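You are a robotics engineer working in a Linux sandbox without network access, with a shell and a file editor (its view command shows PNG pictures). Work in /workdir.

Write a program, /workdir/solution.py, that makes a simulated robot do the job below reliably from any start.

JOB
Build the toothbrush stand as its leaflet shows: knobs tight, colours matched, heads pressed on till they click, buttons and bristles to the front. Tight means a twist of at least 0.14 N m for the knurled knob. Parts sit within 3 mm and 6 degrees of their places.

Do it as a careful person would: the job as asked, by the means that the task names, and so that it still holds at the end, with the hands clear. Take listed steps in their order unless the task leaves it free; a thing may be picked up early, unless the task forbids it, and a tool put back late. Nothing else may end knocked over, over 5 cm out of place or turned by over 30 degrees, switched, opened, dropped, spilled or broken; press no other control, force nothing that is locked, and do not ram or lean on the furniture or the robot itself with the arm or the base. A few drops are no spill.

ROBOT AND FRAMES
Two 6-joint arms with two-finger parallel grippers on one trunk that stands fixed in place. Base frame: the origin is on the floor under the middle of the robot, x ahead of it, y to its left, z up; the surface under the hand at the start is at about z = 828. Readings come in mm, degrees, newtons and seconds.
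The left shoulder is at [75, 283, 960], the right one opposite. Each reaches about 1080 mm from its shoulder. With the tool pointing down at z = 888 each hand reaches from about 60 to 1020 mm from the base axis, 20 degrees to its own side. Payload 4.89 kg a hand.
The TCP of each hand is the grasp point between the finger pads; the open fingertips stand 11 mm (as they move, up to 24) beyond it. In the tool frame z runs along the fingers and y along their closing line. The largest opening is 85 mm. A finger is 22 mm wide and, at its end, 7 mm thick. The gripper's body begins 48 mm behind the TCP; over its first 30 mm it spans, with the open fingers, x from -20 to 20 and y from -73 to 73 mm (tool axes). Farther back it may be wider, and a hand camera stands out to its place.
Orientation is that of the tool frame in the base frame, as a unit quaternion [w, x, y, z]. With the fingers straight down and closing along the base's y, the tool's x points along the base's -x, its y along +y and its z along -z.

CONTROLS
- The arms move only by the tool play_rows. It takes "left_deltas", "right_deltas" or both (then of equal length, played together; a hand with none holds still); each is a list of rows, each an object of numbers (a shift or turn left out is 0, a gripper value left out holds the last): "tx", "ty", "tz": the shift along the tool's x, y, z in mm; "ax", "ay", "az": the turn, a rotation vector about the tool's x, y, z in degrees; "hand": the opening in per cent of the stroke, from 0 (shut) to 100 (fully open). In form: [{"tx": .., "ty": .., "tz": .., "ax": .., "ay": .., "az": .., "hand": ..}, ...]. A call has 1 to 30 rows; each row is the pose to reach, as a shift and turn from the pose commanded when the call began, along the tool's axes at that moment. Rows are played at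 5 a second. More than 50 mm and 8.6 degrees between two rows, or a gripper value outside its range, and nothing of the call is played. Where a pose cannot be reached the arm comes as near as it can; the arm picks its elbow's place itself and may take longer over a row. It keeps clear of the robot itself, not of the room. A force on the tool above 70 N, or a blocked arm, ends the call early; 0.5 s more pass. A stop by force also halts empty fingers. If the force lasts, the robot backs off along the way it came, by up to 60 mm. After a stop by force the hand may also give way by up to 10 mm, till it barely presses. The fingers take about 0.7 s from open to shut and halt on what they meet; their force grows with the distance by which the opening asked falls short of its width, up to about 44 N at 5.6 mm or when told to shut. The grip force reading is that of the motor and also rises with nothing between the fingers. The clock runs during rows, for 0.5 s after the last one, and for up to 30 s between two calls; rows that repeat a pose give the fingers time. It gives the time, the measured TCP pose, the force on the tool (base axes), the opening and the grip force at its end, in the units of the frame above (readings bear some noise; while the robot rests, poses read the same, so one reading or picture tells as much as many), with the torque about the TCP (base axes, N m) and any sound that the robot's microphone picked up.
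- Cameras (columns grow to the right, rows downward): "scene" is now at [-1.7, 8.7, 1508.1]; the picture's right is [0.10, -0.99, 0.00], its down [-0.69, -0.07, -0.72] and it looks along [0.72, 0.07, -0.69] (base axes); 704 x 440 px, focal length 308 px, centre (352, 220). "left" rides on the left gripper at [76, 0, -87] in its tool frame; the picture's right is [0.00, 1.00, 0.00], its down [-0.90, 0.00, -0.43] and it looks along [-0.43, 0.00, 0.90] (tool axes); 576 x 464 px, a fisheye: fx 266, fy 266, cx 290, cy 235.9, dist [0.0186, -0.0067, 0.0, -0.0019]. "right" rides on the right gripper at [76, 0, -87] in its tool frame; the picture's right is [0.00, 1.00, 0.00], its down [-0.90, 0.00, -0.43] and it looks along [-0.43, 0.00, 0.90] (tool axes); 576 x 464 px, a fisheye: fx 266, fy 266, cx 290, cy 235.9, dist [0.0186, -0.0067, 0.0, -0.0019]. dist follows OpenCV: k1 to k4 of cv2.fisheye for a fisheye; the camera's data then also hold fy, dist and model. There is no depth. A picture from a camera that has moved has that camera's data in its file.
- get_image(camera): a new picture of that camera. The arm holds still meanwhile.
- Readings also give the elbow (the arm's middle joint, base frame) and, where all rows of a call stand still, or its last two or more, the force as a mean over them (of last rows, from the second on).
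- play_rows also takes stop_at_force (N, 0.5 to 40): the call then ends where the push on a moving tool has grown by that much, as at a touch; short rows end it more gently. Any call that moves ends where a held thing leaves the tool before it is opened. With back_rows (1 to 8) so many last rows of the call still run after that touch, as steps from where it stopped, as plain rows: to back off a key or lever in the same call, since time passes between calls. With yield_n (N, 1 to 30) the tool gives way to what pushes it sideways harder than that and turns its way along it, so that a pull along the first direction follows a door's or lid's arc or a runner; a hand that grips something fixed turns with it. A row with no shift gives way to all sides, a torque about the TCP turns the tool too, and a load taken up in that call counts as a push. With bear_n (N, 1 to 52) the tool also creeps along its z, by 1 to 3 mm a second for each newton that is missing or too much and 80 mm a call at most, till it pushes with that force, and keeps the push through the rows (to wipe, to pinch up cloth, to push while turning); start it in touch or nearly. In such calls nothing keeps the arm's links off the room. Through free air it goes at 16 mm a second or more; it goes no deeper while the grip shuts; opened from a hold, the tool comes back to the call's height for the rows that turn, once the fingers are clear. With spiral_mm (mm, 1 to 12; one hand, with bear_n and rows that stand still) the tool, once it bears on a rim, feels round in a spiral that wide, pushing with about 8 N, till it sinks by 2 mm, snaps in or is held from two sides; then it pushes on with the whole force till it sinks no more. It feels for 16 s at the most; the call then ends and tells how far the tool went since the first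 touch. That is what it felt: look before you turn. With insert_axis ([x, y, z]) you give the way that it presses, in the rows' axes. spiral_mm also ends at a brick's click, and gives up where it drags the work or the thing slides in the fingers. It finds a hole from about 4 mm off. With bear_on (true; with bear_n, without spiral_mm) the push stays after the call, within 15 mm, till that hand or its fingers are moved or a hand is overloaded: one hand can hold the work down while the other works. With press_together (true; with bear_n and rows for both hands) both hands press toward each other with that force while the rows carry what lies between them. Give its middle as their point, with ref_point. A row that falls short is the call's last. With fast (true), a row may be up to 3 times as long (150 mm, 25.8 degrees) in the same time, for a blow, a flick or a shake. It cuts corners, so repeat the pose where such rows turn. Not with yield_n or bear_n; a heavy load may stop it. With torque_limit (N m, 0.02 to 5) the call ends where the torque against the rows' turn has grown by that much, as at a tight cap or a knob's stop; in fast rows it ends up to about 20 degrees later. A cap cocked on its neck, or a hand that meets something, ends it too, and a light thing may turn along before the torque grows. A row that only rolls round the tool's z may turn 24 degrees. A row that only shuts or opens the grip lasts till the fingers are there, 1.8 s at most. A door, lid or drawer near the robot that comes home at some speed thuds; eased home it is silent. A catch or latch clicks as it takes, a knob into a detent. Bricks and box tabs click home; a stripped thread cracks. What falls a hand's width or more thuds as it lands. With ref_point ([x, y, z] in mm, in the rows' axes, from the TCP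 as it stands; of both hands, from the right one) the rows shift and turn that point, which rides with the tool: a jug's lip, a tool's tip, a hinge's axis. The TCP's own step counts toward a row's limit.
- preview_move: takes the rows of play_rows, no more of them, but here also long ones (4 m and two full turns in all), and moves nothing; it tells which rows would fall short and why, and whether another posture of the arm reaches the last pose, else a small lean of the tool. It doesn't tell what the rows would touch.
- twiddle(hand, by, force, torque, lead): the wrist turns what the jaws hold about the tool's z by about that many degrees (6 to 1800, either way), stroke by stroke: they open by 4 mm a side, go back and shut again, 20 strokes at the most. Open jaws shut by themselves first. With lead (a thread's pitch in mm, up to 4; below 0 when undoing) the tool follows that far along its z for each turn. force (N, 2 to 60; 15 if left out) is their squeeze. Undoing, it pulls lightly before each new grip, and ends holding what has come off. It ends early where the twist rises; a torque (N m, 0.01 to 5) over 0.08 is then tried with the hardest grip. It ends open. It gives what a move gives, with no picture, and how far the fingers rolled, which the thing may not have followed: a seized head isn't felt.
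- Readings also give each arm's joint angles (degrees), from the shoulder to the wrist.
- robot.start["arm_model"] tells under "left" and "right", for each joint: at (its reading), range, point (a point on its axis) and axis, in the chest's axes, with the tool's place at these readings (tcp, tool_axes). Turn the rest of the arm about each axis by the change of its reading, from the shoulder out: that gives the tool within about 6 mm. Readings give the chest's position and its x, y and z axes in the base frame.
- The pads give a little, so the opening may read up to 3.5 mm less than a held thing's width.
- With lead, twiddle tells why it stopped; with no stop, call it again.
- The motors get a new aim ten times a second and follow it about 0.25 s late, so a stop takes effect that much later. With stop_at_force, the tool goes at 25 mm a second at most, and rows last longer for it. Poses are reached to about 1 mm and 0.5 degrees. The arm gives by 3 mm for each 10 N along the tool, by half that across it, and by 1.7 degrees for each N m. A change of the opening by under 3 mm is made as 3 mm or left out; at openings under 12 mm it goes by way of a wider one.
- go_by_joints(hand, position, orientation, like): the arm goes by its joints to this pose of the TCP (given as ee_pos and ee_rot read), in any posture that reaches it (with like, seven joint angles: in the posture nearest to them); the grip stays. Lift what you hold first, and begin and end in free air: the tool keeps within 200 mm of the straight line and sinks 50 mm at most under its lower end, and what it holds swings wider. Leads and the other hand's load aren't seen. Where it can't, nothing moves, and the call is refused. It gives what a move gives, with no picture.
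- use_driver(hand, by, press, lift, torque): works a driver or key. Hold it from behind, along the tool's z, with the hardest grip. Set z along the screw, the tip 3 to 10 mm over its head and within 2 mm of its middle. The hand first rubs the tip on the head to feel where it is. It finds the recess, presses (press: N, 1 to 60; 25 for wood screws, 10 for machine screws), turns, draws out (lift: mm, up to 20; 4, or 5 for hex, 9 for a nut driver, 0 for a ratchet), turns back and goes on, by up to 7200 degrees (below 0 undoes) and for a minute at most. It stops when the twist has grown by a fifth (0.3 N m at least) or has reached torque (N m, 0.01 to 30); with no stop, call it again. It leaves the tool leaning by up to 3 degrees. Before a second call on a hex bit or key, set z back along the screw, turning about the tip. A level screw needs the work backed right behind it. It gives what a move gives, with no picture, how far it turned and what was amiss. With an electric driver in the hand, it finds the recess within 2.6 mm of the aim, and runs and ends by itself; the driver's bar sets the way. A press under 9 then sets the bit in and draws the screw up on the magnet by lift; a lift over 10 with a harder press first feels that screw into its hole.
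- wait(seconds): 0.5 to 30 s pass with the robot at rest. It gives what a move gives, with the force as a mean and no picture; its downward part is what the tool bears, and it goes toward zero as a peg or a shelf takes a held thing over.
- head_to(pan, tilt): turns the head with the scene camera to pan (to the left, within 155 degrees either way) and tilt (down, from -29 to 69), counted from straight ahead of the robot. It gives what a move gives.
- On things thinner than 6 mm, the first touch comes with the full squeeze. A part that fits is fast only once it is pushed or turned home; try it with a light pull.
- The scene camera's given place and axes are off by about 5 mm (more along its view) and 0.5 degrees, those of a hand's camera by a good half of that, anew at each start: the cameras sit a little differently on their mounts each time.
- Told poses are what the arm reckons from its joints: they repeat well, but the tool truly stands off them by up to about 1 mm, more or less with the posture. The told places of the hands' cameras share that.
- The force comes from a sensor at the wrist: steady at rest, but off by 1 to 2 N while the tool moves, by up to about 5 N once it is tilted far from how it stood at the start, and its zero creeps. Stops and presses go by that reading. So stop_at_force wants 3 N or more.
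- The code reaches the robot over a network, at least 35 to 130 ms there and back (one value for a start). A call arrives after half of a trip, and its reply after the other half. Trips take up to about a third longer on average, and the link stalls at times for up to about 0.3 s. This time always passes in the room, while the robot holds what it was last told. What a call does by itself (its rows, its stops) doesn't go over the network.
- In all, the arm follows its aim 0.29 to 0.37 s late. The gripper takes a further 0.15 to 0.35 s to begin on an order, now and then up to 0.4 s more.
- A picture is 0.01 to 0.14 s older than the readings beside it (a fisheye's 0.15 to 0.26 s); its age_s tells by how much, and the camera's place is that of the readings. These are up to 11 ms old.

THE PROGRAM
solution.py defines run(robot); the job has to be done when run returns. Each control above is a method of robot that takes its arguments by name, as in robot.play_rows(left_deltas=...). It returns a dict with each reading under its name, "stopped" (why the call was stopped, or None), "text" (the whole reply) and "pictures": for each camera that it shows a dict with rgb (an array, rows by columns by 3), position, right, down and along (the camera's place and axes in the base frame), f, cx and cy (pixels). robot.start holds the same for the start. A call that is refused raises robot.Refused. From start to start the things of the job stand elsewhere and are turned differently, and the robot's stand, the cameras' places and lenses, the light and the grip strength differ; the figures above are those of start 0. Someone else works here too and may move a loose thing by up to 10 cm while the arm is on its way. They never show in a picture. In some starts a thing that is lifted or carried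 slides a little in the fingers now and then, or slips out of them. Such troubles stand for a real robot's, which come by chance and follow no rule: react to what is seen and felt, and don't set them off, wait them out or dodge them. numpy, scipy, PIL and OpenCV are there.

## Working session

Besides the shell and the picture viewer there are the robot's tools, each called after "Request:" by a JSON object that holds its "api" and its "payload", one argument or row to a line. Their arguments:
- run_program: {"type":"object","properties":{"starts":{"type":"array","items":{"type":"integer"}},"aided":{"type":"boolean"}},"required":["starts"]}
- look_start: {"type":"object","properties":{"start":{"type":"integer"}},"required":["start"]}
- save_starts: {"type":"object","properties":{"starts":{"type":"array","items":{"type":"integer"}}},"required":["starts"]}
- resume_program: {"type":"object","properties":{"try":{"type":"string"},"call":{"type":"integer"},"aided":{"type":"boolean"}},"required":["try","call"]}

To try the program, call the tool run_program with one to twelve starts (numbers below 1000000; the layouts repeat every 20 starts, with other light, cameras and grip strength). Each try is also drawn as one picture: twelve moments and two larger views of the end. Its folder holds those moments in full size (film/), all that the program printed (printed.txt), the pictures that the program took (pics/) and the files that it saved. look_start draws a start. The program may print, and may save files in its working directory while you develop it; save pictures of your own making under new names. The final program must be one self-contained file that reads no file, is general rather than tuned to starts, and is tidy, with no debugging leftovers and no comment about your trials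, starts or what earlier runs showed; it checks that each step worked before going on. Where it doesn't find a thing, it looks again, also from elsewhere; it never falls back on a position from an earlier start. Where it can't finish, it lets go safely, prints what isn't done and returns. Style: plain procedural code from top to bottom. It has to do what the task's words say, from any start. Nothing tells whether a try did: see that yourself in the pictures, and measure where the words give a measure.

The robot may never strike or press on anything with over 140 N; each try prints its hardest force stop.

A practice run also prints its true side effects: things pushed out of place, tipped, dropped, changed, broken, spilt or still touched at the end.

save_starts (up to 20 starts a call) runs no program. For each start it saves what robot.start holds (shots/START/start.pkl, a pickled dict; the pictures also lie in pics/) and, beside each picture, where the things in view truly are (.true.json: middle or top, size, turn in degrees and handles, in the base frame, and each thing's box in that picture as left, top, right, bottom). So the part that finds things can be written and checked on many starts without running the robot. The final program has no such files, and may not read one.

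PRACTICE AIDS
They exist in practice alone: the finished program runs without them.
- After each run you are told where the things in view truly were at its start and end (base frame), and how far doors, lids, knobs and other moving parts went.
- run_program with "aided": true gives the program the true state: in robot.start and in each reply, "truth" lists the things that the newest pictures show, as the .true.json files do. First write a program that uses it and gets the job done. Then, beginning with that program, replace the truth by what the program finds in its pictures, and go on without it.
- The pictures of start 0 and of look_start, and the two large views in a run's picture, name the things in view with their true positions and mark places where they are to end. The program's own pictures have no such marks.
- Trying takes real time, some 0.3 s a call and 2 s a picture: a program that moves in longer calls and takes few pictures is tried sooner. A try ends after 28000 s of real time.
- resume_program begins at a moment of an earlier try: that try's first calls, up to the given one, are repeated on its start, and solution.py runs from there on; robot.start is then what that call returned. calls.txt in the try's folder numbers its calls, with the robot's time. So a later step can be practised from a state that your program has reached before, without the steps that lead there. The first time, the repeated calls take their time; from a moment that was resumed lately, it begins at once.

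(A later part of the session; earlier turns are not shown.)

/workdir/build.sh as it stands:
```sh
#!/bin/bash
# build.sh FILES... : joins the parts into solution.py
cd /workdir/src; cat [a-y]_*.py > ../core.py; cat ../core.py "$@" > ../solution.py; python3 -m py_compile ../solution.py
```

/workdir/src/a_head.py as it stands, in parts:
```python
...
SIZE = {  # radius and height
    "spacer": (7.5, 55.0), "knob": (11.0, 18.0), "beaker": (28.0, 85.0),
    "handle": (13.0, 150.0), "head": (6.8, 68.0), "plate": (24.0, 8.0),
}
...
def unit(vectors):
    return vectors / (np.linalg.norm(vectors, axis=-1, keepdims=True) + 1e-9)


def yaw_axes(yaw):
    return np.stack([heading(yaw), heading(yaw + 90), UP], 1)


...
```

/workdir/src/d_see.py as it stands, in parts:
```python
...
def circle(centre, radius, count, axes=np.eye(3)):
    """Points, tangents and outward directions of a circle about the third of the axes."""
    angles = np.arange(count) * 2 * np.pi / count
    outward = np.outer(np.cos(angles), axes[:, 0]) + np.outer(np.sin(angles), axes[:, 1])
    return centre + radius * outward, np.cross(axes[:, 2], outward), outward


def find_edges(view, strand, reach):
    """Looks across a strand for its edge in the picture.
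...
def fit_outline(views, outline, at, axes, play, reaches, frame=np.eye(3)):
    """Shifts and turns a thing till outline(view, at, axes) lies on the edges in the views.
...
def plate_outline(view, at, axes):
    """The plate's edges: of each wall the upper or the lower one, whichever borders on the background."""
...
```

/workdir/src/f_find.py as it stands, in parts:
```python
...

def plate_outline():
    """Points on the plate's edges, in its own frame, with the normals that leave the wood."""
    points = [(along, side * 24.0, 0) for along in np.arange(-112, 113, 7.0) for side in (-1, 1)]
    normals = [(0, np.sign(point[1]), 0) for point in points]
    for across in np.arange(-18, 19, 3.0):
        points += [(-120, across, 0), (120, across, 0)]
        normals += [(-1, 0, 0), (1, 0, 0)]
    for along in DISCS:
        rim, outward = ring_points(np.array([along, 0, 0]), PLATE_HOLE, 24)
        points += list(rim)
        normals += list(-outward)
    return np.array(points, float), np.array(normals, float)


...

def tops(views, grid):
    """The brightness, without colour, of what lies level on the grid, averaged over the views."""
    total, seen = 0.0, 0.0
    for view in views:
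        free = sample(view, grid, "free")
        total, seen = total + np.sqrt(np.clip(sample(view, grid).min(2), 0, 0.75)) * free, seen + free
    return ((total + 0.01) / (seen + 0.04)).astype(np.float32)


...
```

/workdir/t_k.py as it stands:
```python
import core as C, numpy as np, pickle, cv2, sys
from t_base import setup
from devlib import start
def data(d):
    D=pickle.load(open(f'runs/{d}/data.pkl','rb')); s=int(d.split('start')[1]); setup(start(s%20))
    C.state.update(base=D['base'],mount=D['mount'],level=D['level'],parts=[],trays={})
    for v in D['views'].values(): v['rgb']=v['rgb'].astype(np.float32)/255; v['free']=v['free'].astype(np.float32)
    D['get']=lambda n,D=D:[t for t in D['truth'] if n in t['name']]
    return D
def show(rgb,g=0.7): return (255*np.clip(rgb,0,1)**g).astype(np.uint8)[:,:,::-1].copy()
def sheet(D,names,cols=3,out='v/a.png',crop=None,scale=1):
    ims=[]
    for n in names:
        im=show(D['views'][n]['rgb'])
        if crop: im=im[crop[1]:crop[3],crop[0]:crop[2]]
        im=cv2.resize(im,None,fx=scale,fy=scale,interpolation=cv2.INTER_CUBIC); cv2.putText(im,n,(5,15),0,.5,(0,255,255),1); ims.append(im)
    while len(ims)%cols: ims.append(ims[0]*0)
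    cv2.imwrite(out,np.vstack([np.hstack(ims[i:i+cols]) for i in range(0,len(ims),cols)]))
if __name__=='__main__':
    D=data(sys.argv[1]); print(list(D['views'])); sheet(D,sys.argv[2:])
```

View /workdir/v/a.png

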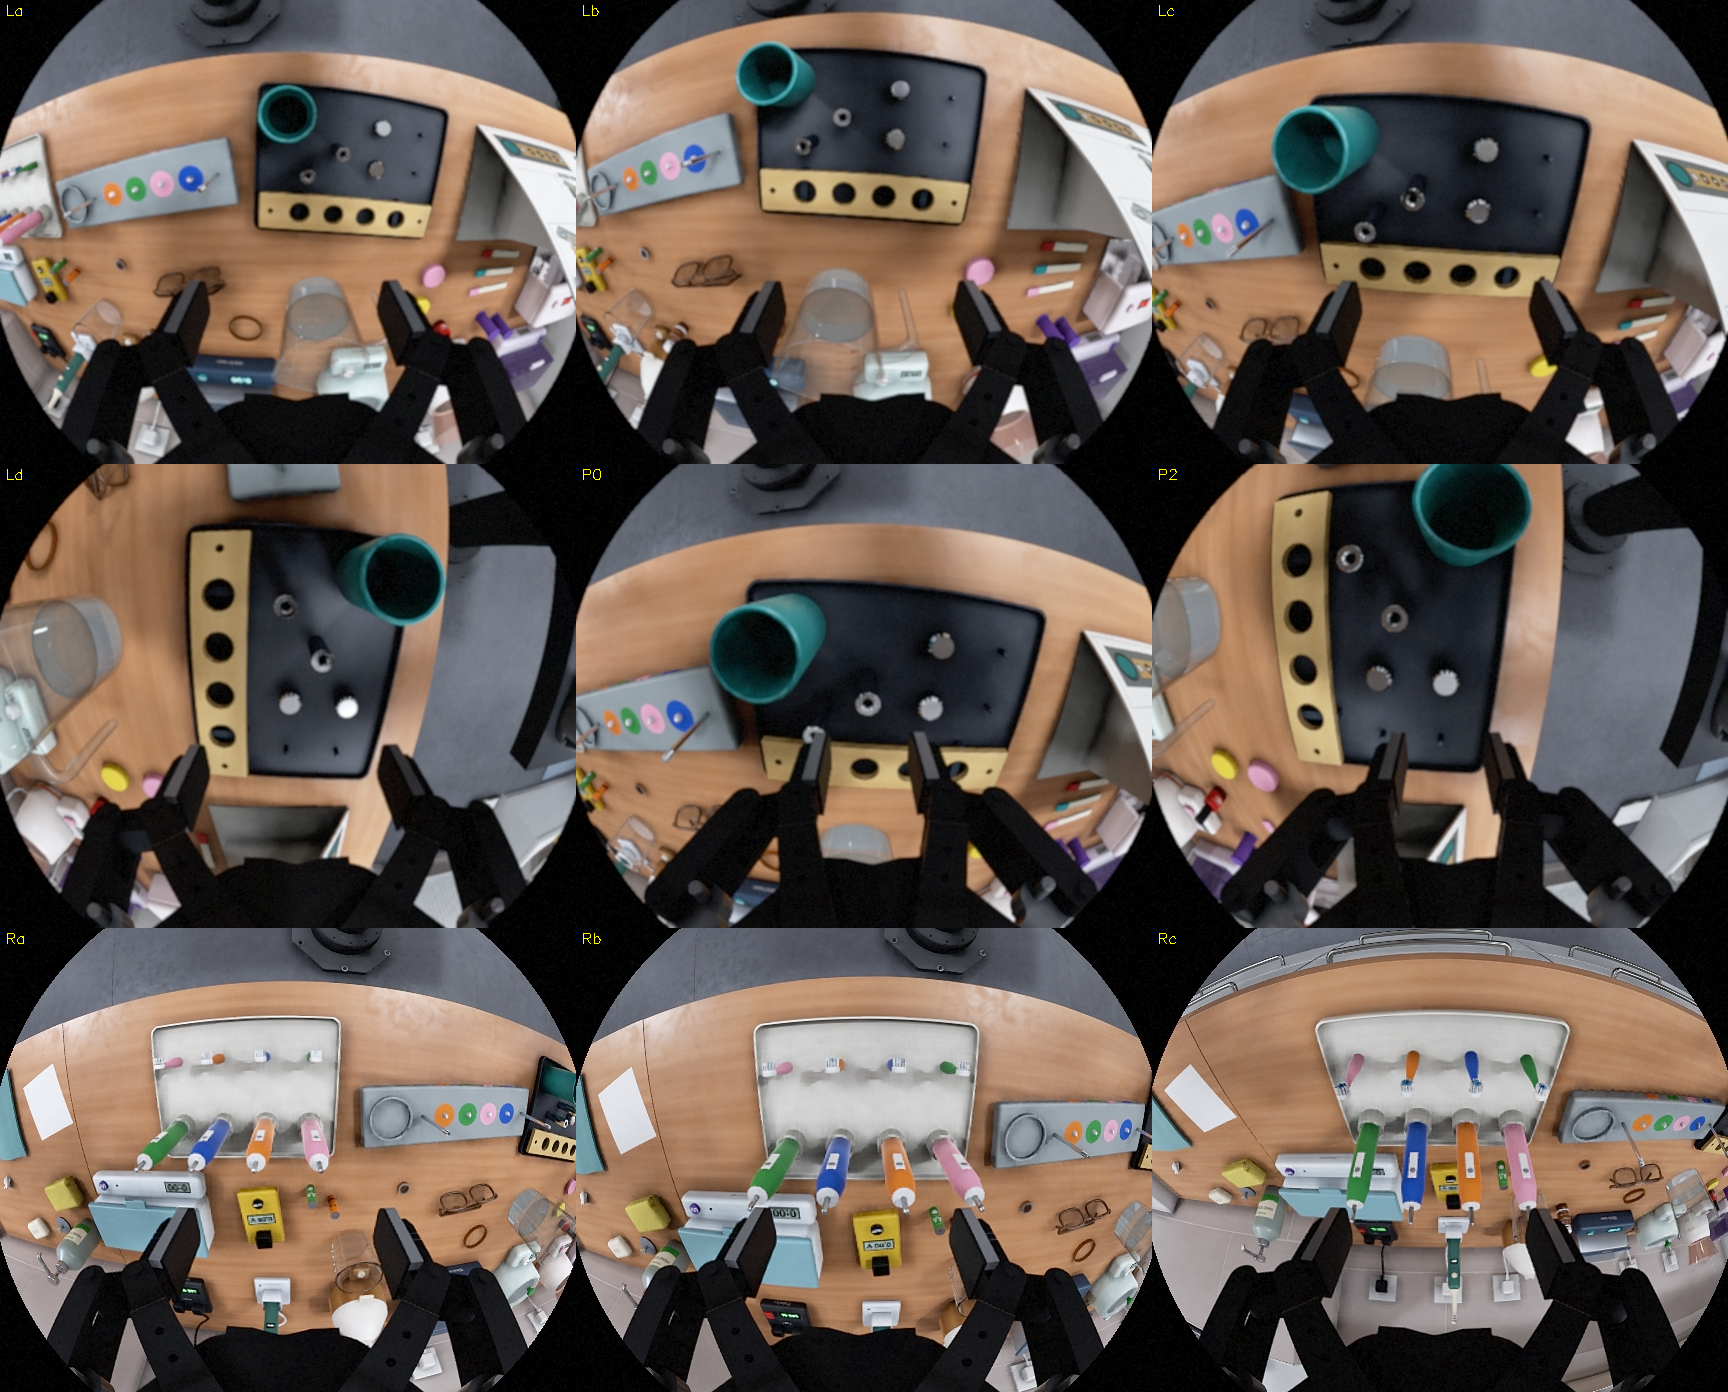

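```bash
cd /workdir && ./build.sh z_none.py && python3 t_fit.py 008_start0,009_start8,010_start8,010_start17 spacer,knob,plate
```

```text
t0 | S0pre | spacer | spacer | [-0.4  1.2  0. ] lean [-0.  0.] sh 0.60 n 29 | [-0.2  1.5  8.3] lean [-3.1 -0.3] sh 0.71 n 34 | 0.04
t0 | S0shut | spacer | spacer | [0.5 0.1 0. ] lean [-0.  0.] sh 0.69 n 25 | [-8.   0.4  7.2] lean [ 1.8 -0.2] sh 0.94 n 31 | 0.03
t0 | S0held | spacer | spacer | [0.7 0.7 0. ] lean [-0.  0.] sh 0.70 n 26 | [-7.3  0.   6.3] lean [2.2 0.7] sh 0.91 n 31 | 0.02
t0 | S0over | spacer | spacer | [0.7 0.1 0. ] lean [-0.  0.] sh 0.71 n 25 | [-5.3  0.7  5.5] lean [ 0.9 -0.2] sh 0.82 n 28 | 0.02
t0 | S1pre | spacer | spacer | [-0.  -0.2  0. ] lean [-0. -0.] sh 0.67 n 32 | [ 1.4 -2.7 11.6] lean [-1.3 -1.7] sh 0.85 n 41 | 0.02
t0 | S1shut | spacer | spacer | [0.9 0.6 0. ] lean [-0. -0.] sh 0.67 n 22 | [ 1.  -8.7  8.3] lean [-0.5  1.6] sh 1.00 n 32 | 0.02
t0 | S1held | spacer | spacer | [0.6 0.7 0. ] lean [ 0. -0.] sh 0.44 n 14 | [ 0.7 -8.6  8.8] lean [0.2 1.4] sh 0.97 n 31 | 0.02
t0 | S1over | spacer | spacer | [1.  0.5 0. ] lean [-0.  0.] sh 0.76 n 26 | [-8.4 -0.   7.9] lean [2. 1.] sh 1.00 n 31 | 0.02Traceback (most recent call last):
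  File "/workdir/t_fit.py", line 28, in <module>
    at,A,share,cnt=C.fit_outline([v],C.outline_of(p),p['at']+[1.5,-1.5,0],C.yaw_axes(p['yaw']),play,(5,3,1.5))
                   ~~~~~~~~~~~~~^^^^^^^^^^^^^^^^^^^^^^^^^^^^^^^^^^^^^^^^^^^^^^^^^^^^^^^^^^^^^^^^^^^^^^^^^^^^^^
  File "/workdir/core.py", line 479, in fit_outline
    for strand in outline(view, at, axes):
                  ~~~~~~~^^^^^^^^^^^^^^^^
TypeError: plate_outline() takes 0 positional arguments but 3 were given
```

View /workdir/v/a.png

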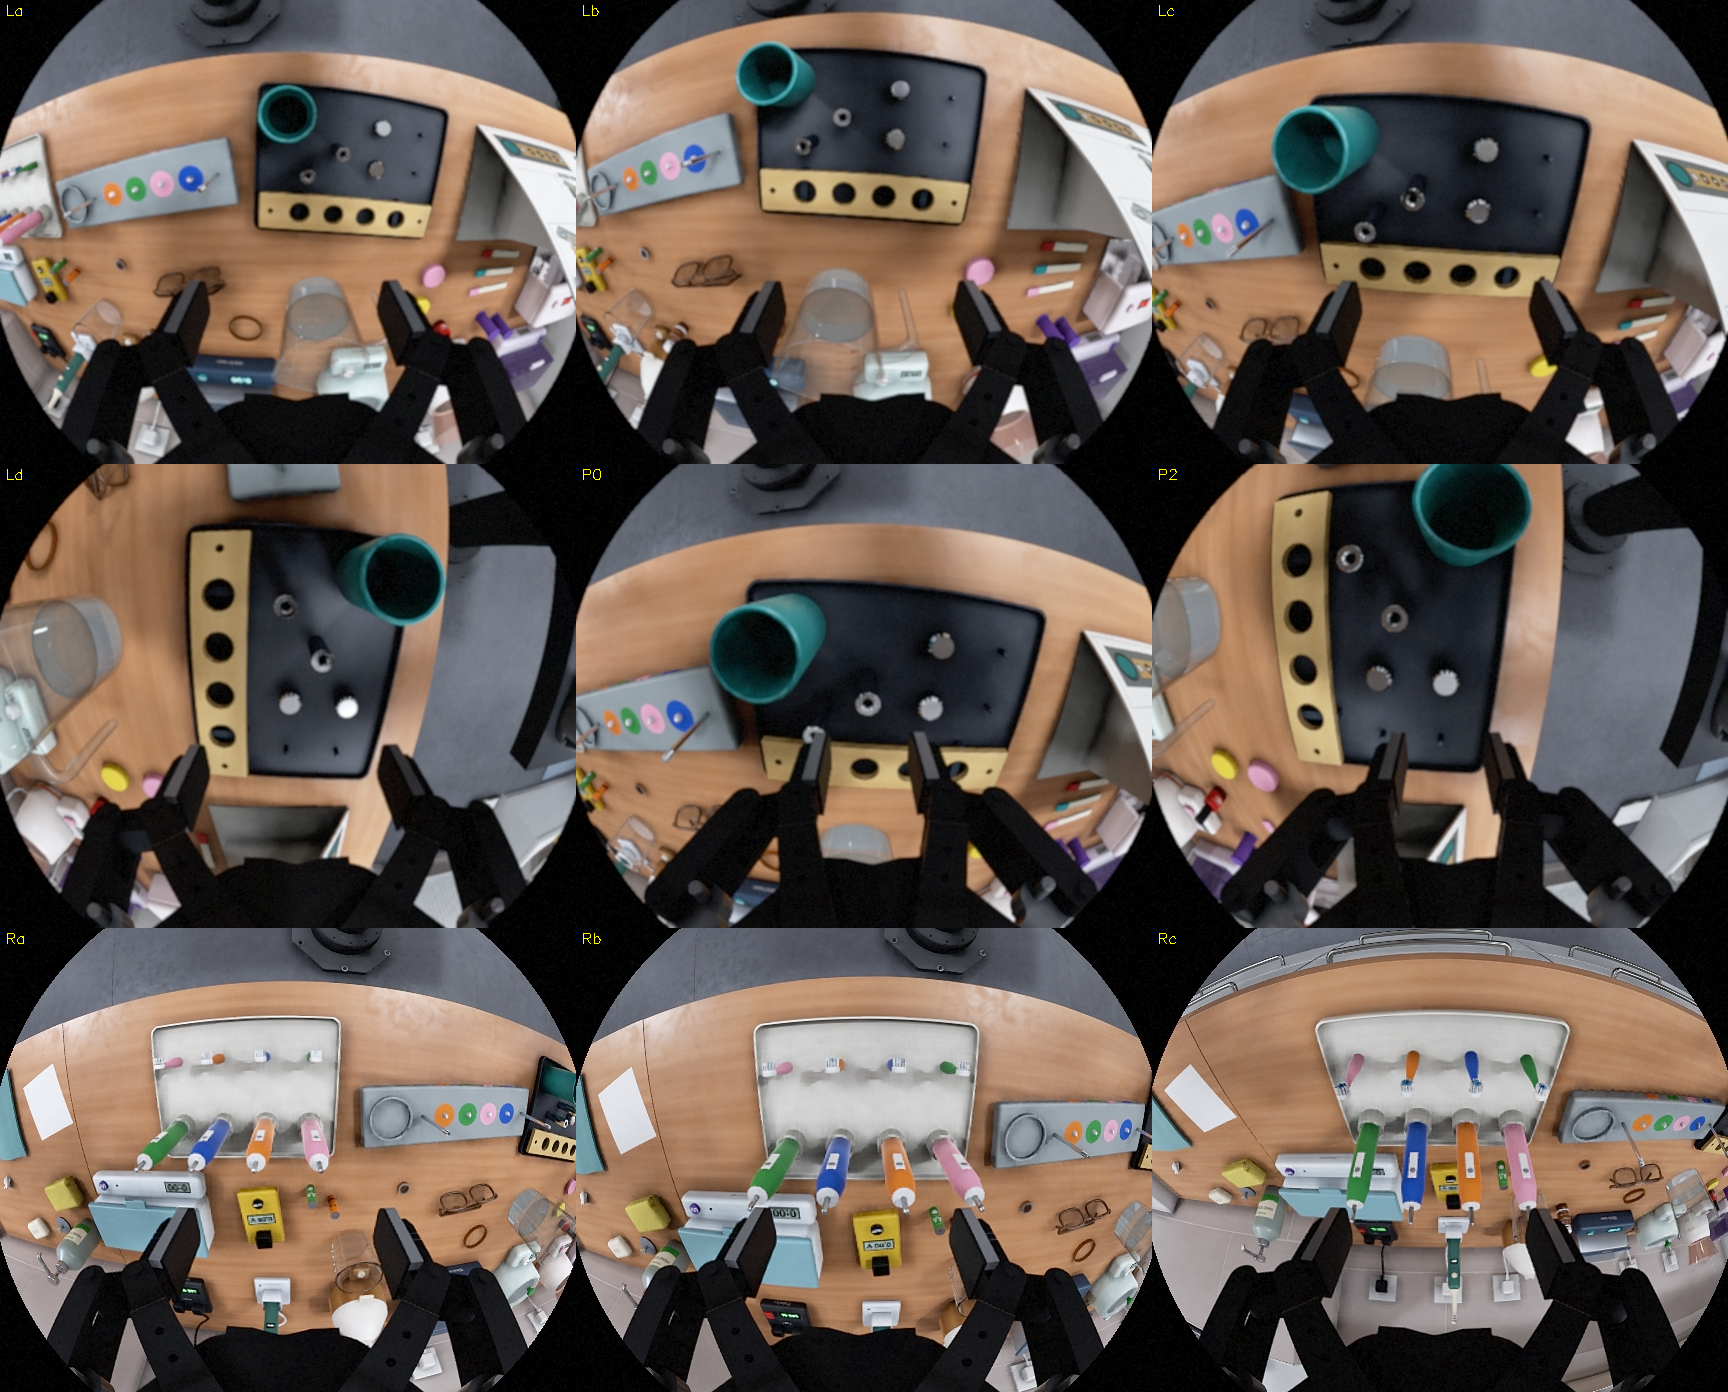

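```bash
cd /workdir && cp src/f_find.py old/f_find_old.py && python3 - <<'E'
import re
s=open('src/f_find.py').read()
a=s.index('def plate_outline'); b=s.index('def tops(')
open('src/f_find.py','w').write(s[:a]+s[b:])
E
./build.sh z_none.py && python3 t_fit.py 008_start0,009_start8,010_start8,010_start17 spacer,knob,plate | cut -c1-150
```

```text
t0 | S0pre | spacer | spacer | [-0.4  1.2  0. ] lean [-0.  0.] sh 0.60 n 29 | [-0.2  1.5  8.3] lean [-3.1 -0.3] sh 0.71 n 34 | 0.03
t0 | S0shut | spacer | spacer | [0.5 0.1 0. ] lean [-0.  0.] sh 0.69 n 25 | [-8.   0.4  7.2] lean [ 1.8 -0.2] sh 0.94 n 31 | 0.03
t0 | S0held | spacer | spacer | [0.7 0.7 0. ] lean [-0.  0.] sh 0.70 n 26 | [-7.3  0.   6.3] lean [2.2 0.7] sh 0.91 n 31 | 0.03
t0 | S0over | spacer | spacer | [0.7 0.1 0. ] lean [-0.  0.] sh 0.71 n 25 | [-5.3  0.7  5.5] lean [ 0.9 -0.2] sh 0.82 n 28 | 0.03
t0 | S1pre | spacer | spacer | [-0.  -0.2  0. ] lean [-0. -0.] sh 0.67 n 32 | [ 1.4 -2.7 11.6] lean [-1.3 -1.7] sh 0.85 n 41 | 0.03
t0 | S1shut | spacer | spacer | [0.9 0.6 0. ] lean [-0. -0.] sh 0.67 n 22 | [ 1.  -8.7  8.3] lean [-0.5  1.6] sh 1.00 n 32 | 0.03
t0 | S1held | spacer | spacer | [0.6 0.7 0. ] lean [ 0. -0.] sh 0.44 n 14 | [ 0.7 -8.6  8.8] lean [0.2 1.4] sh 0.97 n 31 | 0.03
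t0 | S1over | spacer | spacer | [1.  0.5 0. ] lean [-0.  0.] sh 0.76 n 26 | [-8.4 -0.   7.9] lean [2. 1.] sh 1.00 n 31 | 0.03
t0 | Ppre | plate | bamboo | [-0.1  0.8 -0. ] lean [-0. -0.] sh 0.82 n 154 | [-0.1  0.6 -0.5] lean [-0.7 -0.4] sh 0.83 n 156 | 0.04
t0 | Pshut | plate | bamboo | [ 1.1  0.8 -0. ] lean [-0. -0.] sh 0.59 n 92 | [ 0.9  0.6 -0.2] lean [-1.1 -0.3] sh 0.65 n 102 | 0.05
t0 | Pheld | plate | bamboo | [0.7 0.7 0. ] lean [-0.  0.] sh 0.54 n 84 | [0.5 0.7 0.5] lean [-0.6 -0. ] sh 0.69 n 109 | 0.05
t0 | Pover | plate | bamboo | [0.6 0.9 0. ] lean [ 0. -0.] sh 0.64 n 100 | [0.7 0.7 0.6] lean [ 0.2 -0.4] sh 0.65 n 102 | 0.04
t8 | S0pre | spacer | spacer | [-0.9 -0.7  0. ] lean [-0. -0.] sh 0.69 n 33 | [ 0.  -0.4 12.4] lean [-0.9 -4.7] sh 0.94 n 45 | 0.04
t8 | S0shut | spacer | spacer | [-0.8 -0.9  0. ] lean [-0. -0.] sh 0.53 n 18 | [-0.5 -6.7  6.5] lean [-0.6  0.2] sh 0.94 n 32 | 0.03
t8 | S0held | spacer | spacer | [-0.4 -0.9  0. ] lean [ 0. -0.] sh 0.51 n 18 | [ 2.  -7.6  9.5] lean [-2.3 -1.3] sh 0.72 n 23 | 0.03
t8 | S1pre | spacer | spacer | [-1.9 -0.3  0. ] lean [-0.  0.] sh 0.48 n 23 | [-1.7 -2.4  5.6] lean [-2.2  2.1] sh 0.50 n 24 | 0.03
t8 | S1shut | spacer | spacer | [-1.  -0.6  0. ] lean [-0.  0.] sh 0.59 n 20 | [-7.3 -0.   7.6] lean [-0.1 -0.1] sh 0.94 n 30 | 0.03
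t8 | S1held | spacer | spacer | [-1.1 -1.   0. ] lean [-0.  0.] sh 0.57 n 20 | [-8.2 -2.9  7.7] lean [0.4 2.3] sh 0.85 n 28 | 0.03
t8 | Ppre | plate | bamboo | [-0.4  0.2  0. ] lean [ 0. -0.] sh 0.89 n 167 | [-0.3  0.   0.4] lean [-0.6 -0.3] sh 0.88 n 165 | 0.05
t8 | Pshut | plate | bamboo | [-0.5  0.2 -0. ] lean [ 0. -0.] sh 0.65 n 98 | [-0.4 -0.2  0.3] lean [-1.7 -0.5] sh 0.68 n 100 | 0.05
t8 | Pheld | plate | bamboo | [-0.9 -0.3 -0. ] lean [-0. -0.] sh 0.60 n 87 | [-0.8 -0.2 -0.1] lean [-2.  -0.6] sh 0.69 n 101 | 0.05
t8 | Pover | plate | bamboo | [-0.5 -0.1  0. ] lean [-0. -0.] sh 0.50 n 72 | [-0.9 -0.2 -0. ] lean [-0.  -0.4] sh 0.68 n 100 | 0.05
t8 | K0pre | knob | knurled | [-1.2 -0.1  0. ] lean [-0.  0.] sh 0.78 n 25 | [-1.1 -1.1  1.6] lean [-2.4  3.8] sh 0.84 n 26 | 0.03
t8 | K0shut | knob | knurled | [-0.5 -0.1 -0. ] lean [-0.  0.] sh 1.00 n 18 | [ 3.9 -0.5 -4.7] lean [-1.1  1.3] sh 1.00 n 20 | 0.03
t8 | K0held | knob | knurled | [-1.6 -0.3 -0. ] lean [-0.  0.] sh 1.00 n 18 | [ 3.4 -0.7 -5.5] lean [-0.9  1.4] sh 1.00 n 20 | 0.03
t8 | K0over | knob | knurled | [-1.4  0.3 -0. ] lean [-0.  0.] sh 1.00 n 18 | [ 3.7 -0.1 -5.1] lean [-3.1  1.8] sh 1.00 n 19 | 0.03
t8 | S0pre | spacer | spacer | [-0.7 -0.9  0. ] lean [-0. -0.] sh 0.71 n 34 | [-0.3 -1.1 12.5] lean [-0.5 -4.2] sh 0.94 n 45 | 0.03
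t8 | S0shut | spacer | spacer | [-0.3 -0.6  0. ] lean [-0. -0.] sh 0.58 n 21 | [ 1.  -7.2  6.7] lean [-1.8  0.6] sh 0.94 n 32 | 0.03
t8 | S0held | spacer | spacer | [-0.3 -0.3  0. ] lean [-0. -0.] sh 0.53 n 19 | [ 2.4 -6.3  9.3] lean [-3.  -1.9] sh 0.73 n 24 | 0.03
t8 | S0over | spacer | spacer | [-1. -0.  0.] lean [-0.  0.] sh 0.57 n 20 | [-10.1   1.1   7.8] lean [ 2.3 -1.2] sh 0.94 n 30 | 0.03
t8 | S1pre | spacer | spacer | [-1.7 -0.5  0. ] lean [-0.  0.] sh 0.40 n 19 | [-0.6  0.  15.1] lean [-6.1 -0.5] sh 0.67 n 32 | 0.03
t8 | S1shut | spacer | spacer | [-0.5 -0.5  0. ] lean [-0.  0.] sh 0.57 n 20 | [-7.1  0.1  8. ] lean [-0.1 -0.2] sh 0.94 n 31 | 0.03
t8 | S1held | spacer | spacer | [-0.7 -0.7  0. ] lean [-0.  0.] sh 0.53 n 18 | [-8.8 -1.8  8.4] lean [0.8 1.4] sh 0.84 n 27 | 0.03
t8 | S1over | spacer | spacer | [-1.2  0.2  0. ] lean [-0.  0.] sh 0.54 n 19 | [-8.6 -0.4  7.2] lean [1.3 0.7] sh 0.91 n 29 | 0.03
t8 | Ppre | plate | bamboo | [-0.2  0.5  0. ] lean [ 0. -0.] sh 0.90 n 169 | [-0.2  0.3  0.4] lean [ 0.1 -0.5] sh 0.87 n 164 | 0.05
t8 | Pshut | plate | bamboo | [-0.   0.1  0. ] lean [-0. -0.] sh 0.59 n 84 | [ 0.1 -0.3  0.6] lean [-2.3 -0.5] sh 0.69 n 99 | 0.05
t8 | Pheld | plate | bamboo | [-0.7 -0.9  0. ] lean [-0.  0.] sh 0.58 n 84 | [-0.5 -1.1  0.4] lean [-1.7  0.1] sh 0.66 n 95 | 0.05
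t8 | Pover | plate | bamboo | [-1.1 -0.1  0. ] lean [-0.  0.] sh 0.67 n 96 | [-0.8 -0.2  0. ] lean [-1.4  0.1] sh 0.70 n 100 | 0.05
t8 | Kpre | knob | knurled | [-1.4 -0.  -0. ] lean [-0.  0.] sh 0.87 n 27 | [-1.3 -1.5  1.2] lean [-2.1  6.1] sh 0.94 n 29 | 0.02
t8 | Kshut | knob | knurled | [-0.6  0.5 -0. ] lean [-0.  0.] sh 1.00 n 18 | [ 4.4  0.2 -5.1] lean [-2.6  0.9] sh 1.00 n 20 | 0.02
t8 | Kheld | knob | knurled | [-1.6  0.1 -0. ] lean [-0. -0.] sh 0.94 n 17 | [ 5.1  0.1 -7.4] lean [-1.1  0.7] sh 1.00 n 22 | 0.02
t8 | Kover | knob | knurled | [-0.7 -0.3 -0. ] lean [-0. -0.] sh 0.74 n 14 | [-0.4  3.2 -2.1] lean [ -8.8 -10.3] sh 0.95 n 18 | 0.03
17 | D0pre | spacer | spacer | [-0.5 -0.6  0. ] lean [-0.  0.] sh 0.58 n 28 | [-0.9 -2.1 13.5] lean [-4.5  1.6] sh 0.83 n 40 | 0.02
17 | D0shut | spacer | spacer | [0.9 0.  0. ] lean [-0.  0.] sh 0.73 n 24 | [-5.6  0.1  6.1] lean [1.  0.6] sh 0.97 n 31 | 0.03
17 | D0held | spacer | spacer | [ 1.  -0.5  0. ] lean [-0. -0.] sh 0.74 n 25 | [-5.6 -0.7  5.5] lean [1.3 0.7] sh 0.88 n 29 | 0.03
17 | D1pre | knob | knurled | [-0.6 -0.3 -0. ] lean [-0.  0.] sh 0.84 n 26 | [-0.1 -2.1 -1.1] lean [-0.2  5.8] sh 0.87 n 27 | 0.02
17 | D1shut | knob | knurled | [-0.  -0.6 -0. ] lean [-0.  0.] sh 1.00 n 19 | [ 4.8 -1.4 -5. ] lean [-1.9  2.9] sh 1.00 n 20 | 0.02
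17 | D1held | knob | knurled | [ 0.3 -0.2 -0. ] lean [-0.  0.] sh 1.00 n 19 | [ 2.2 -1.1 -2.3] lean [0.9 3.8] sh 1.00 n 22 | 0.02
17 | D2pre | spacer | spacer | [-0.2  0.1  0. ] lean [-0.  0.] sh 0.56 n 27 | [-1.  -1.3 14.8] lean [-4.5  1.2] sh 0.85 n 41 | 0.03
17 | D2shut | spacer | spacer | [-0.4 -0.5  0. ] lean [-0.  0.] sh 0.79 n 27 | [-2.6 -0.   3.7] lean [-1.2 -0.3] sh 0.94 n 31 | 0.03
17 | D2held | spacer | spacer | [ 0.5 -0.5  0. ] lean [-0.  0.] sh 0.79 n 27 | [-4.  -0.6  4.8] lean [0.1 0.6] sh 0.94 n 31 | 0.03
17 | D3pre | knob | knurled | [-1.5 -0.5 -0. ] lean [-0.  0.] sh 0.81 n 25 | [-0.1 -2.  -2.1] lean [-2.1  5.9] sh 0.88 n 28 | 0.02
17 | D3shut | knob | knurled | [ 0.2 -0.  -0. ] lean [-0.  0.] sh 1.00 n 20 | [ 5.5 -0.9 -5.8] lean [-1.   2.4] sh 1.00 n 23 | 0.03
17 | D3held | knob | knurled | [ 0.1 -0.5 -0. ] lean [-0.  0.] sh 1.00 n 18 | [ 6.6 -1.1 -6.3] lean [-4.3  1.6] sh 1.00 n 20 | 0.03
```

View /workdir/v/a.png

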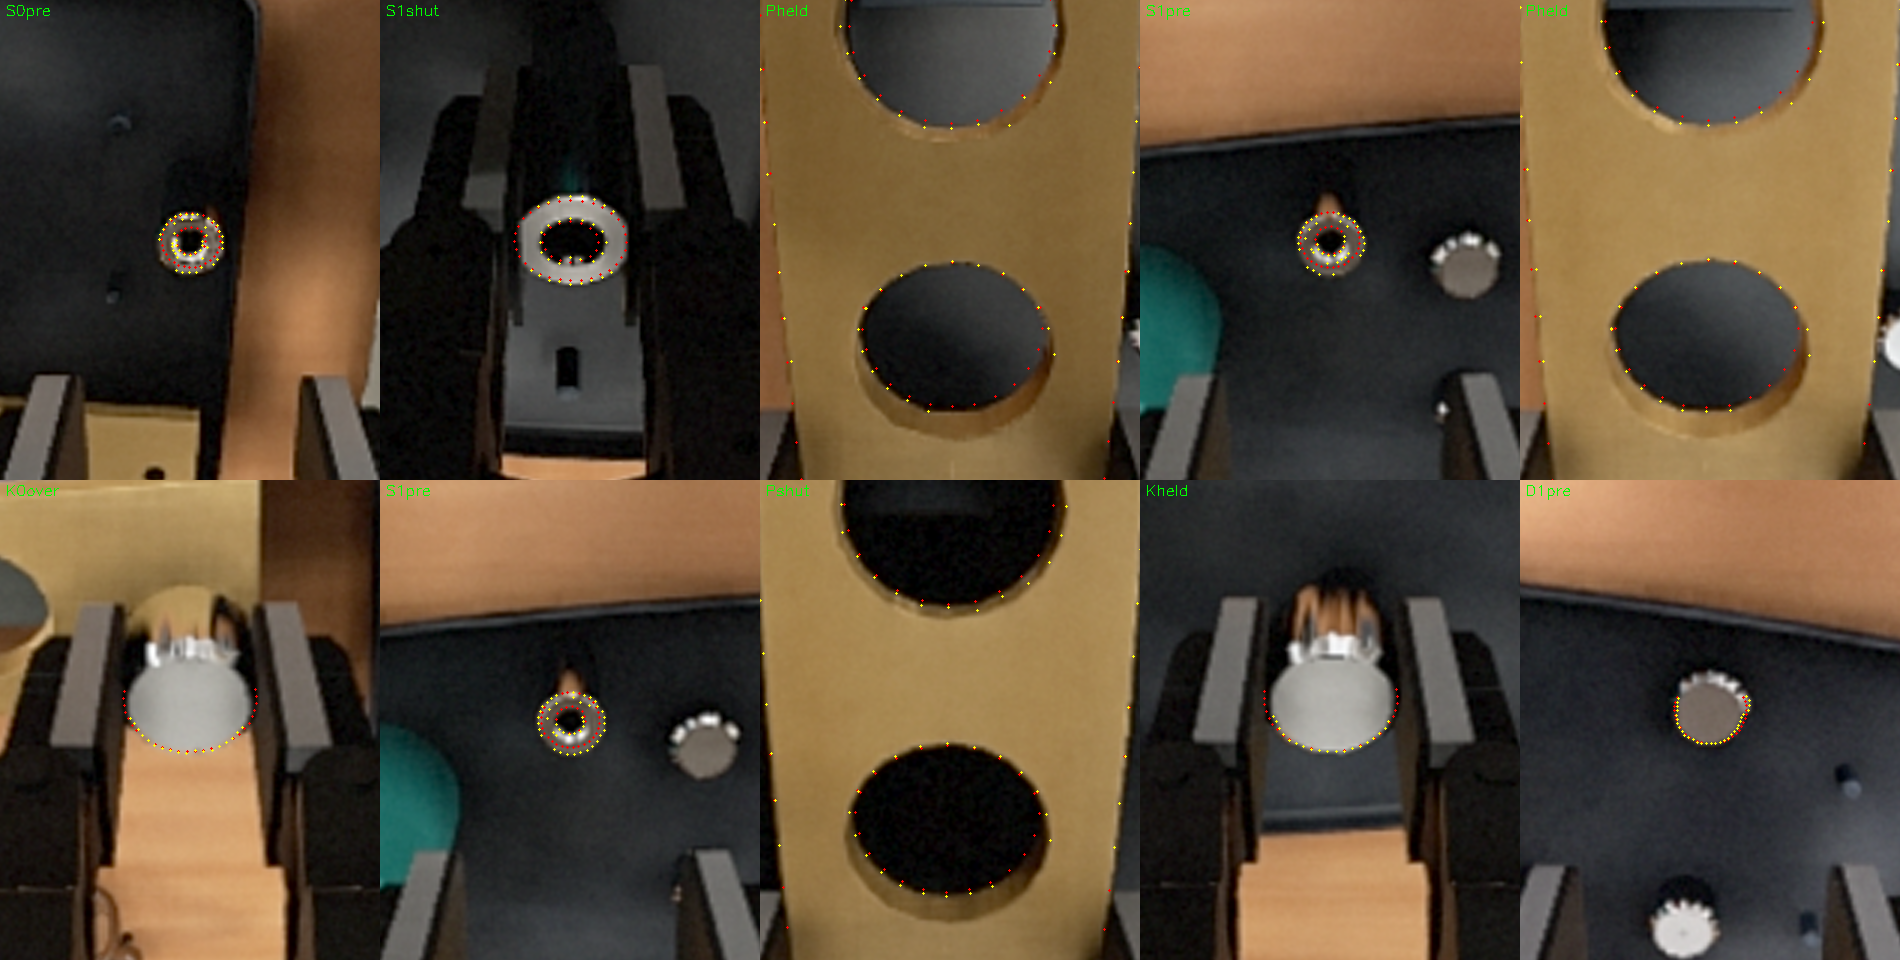

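```bash
cd /workdir && cat > t_rad.py <<'E'
from t_fit import *
from collections import defaultdict
R=defaultdict(list)
def rad(v,c,r0,sign,inside,sel,reach=1.5):
    c=c.copy()
    for it in range(3):
        p,t,o=C.circle(c,r0,48); k=sel(o,C.unit(v['place']-c)); p,t,o=p[k],t[k],o[k]
        n,off,f,s=C.find_edges(v,(p,t,sign*o,inside,None),reach)
        if f.sum()<10: return None
        A=np.c_[n[:,:2],(n*o).sum(1)][f]; w=np.ones(f.sum())
        for _ in range(5):
            x=np.linalg.lstsq(A*w[:,None],off[f]*w,rcond=None)[0]; w=1/np.sqrt(1+((A@x-off[f])/.2)**2)
        c[:2]+=x[:2]; r0+=x[2]
    return r0
for d in '008_start0,009_start8,010_start8,010_start17'.split(','):
    D=data(d)
    for n,v in D['views'].items():
        e=[e for e in('pre','shut','held','over') if n.endswith(e)]
        if not e: continue
        e='pre' if e[0]=='pre' else 'in'
        ps=[p for p in map(tpart,v['truth']) if p]
        tcp=v['tool'][0]; p=min(ps,key=lambda p:np.linalg.norm((p['at']+C.UP*C.SIZE[p['kind']][1]*.7-tcp)*[1,1,.05]))
        top=p['at']+C.UP*C.SIZE[p['kind']][1]; al=lambda o,s:np.ones(len(o),bool)
        if p['kind']=='spacer': R['so'+e].append(rad(v,top,7.6,1,'grey',al)); R['si'+e].append(rad(v,top,4,-1,'grey',al))
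        if p['kind']=='knob': R['k'+e].append(rad(v,top,9.5,1,'grey',lambda o,s:o@s<.15))
        if p['kind']=='plate':
            at,A,sh,c=C.fit_outline([v],C.plate_outline,p['at'],C.yaw_axes(p['yaw']),(5,5,0,0,0,5),(3,1.5))
            s=C.plate_outline(v,at,A)[0]; nn,off,f,_=C.find_edges(v,s,1.5); off=off/(nn*s[2]).sum(1)
            for nm,sl in(('side',slice(0,66)),('end',slice(66,92)),('hole',slice(92,None))):
                for up in (0,1):
                    k=f[sl]&((s[0][sl,2]-at[2]>4)==up)
                    if k.sum()>3: R[nm+str(up)+e].append(np.median(off[sl][k]))
for k in sorted(R): print(k,np.round([x for x in R[k] if x],2))
E
python3 t_rad.py; python3 - <<'E'
from t_fit import *
ims=[]
for d,names in(('009_start12',None),('009_start18',None),('010_start18',None)):
    D=data(d); print(d,list(D['views']))
E
```

```text
end1in [-0.17  0.09  0.06 -0.12]
end1pre [-0.11  0.16  0.54]
hole0in [-0.9  -0.78 -0.75 -0.91 -0.79 -0.8  -0.95 -0.78 -0.64]
hole0pre [-0.82 -0.69 -0.69]
hole1in [-0.42  0.13  0.01 -0.3  -0.09 -0.12 -0.13 -0.11 -0.24]
hole1pre [-0.45 -0.19 -0.31]
kin [9.08 9.   8.98 9.05 8.96 8.38 9.02 9.25 9.04 8.82]
kpre [10.07  9.73  9.04  9.35]
side1in [-0.14  0.1  -0.02 -0.06 -0.2  -0.13 -0.03 -0.09 -0.07]
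side1pre [-0.09  0.03  0.06]
siin [4.42 4.43 4.51 4.42 4.45 4.45 4.35 4.39 4.41 4.39 4.35 4.39 4.41 4.43
 4.4  4.33 4.33 4.36 4.32 4.35]
sipre [4.5  3.9  3.68 4.79 3.72 3.89 3.56 3.52]
soin [7.82 7.74 7.77 7.98 8.03 7.82 8.01 9.16 8.13 8.01 7.99 9.46 7.88 8.19
 8.05 7.93 7.81 7.7  7.81 7.77]
sopre [8.11 8.06 8.09 8.32 8.14 8.35 8.33 8.37]
009_start12 ['H0pre', 'H0shut', 'H0held', 'H0over', 'H0try', 'H0done', 'H1pre', 'H1shut', 'H1held', 'H1over', 'H1try', 'H1done', 'H2pre', 'H2shut', 'H2held', 'H2over', 'H2try', 'H2done']
009_start18 ['h0pre', 'h0shut', 'h0held', 'h0over', 'h0try', 'h0pushed', 'h0done', 'h1pre', 'h1shut', 'h1held', 'h1over', 'h1try', 'h1pushed', 'h1done', 'h2pre', 'h2shut', 'h2held', 'h2over', 'h2try', 'h2pushed', 'h2done']
010_start18 ['side0', 'side1', 'h0pre', 'h0shut', 'h0held', 'h0over', 'h0try', 'h0bear', 'h0pushed', 'h0done', 'h1pre', 'h1shut', 'h1held', 'h1over', 'h1try', 'h1pushed', 'h1done', 'h2pre', 'h2shut', 'h2held', 'h2over', 'h2try', 'h2pushed', 'h2done']
```

```bash
cd /workdir && python3 - <<'E'
from t_fit import *
ims=[]
for d,names in(('009_start12',['H0pre','H0over','H1pre','H1over','H1done']),('010_start18',['h0pre','h0held','h0over','h1over','h1done'])):
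    D=data(d)
    for n in names:
        im=show(D['views'][n]['rgb'])[90:400,200:380]; im=cv2.resize(im,None,fx=2,fy=2,interpolation=cv2.INTER_CUBIC); cv2.putText(im,n,(5,15),0,.5,(0,255,0),1); ims.append(im)
cv2.imwrite('v/a.png',np.vstack([np.hstack(ims[:5]),np.hstack(ims[5:])]))
E
```

```text
(no output)
```

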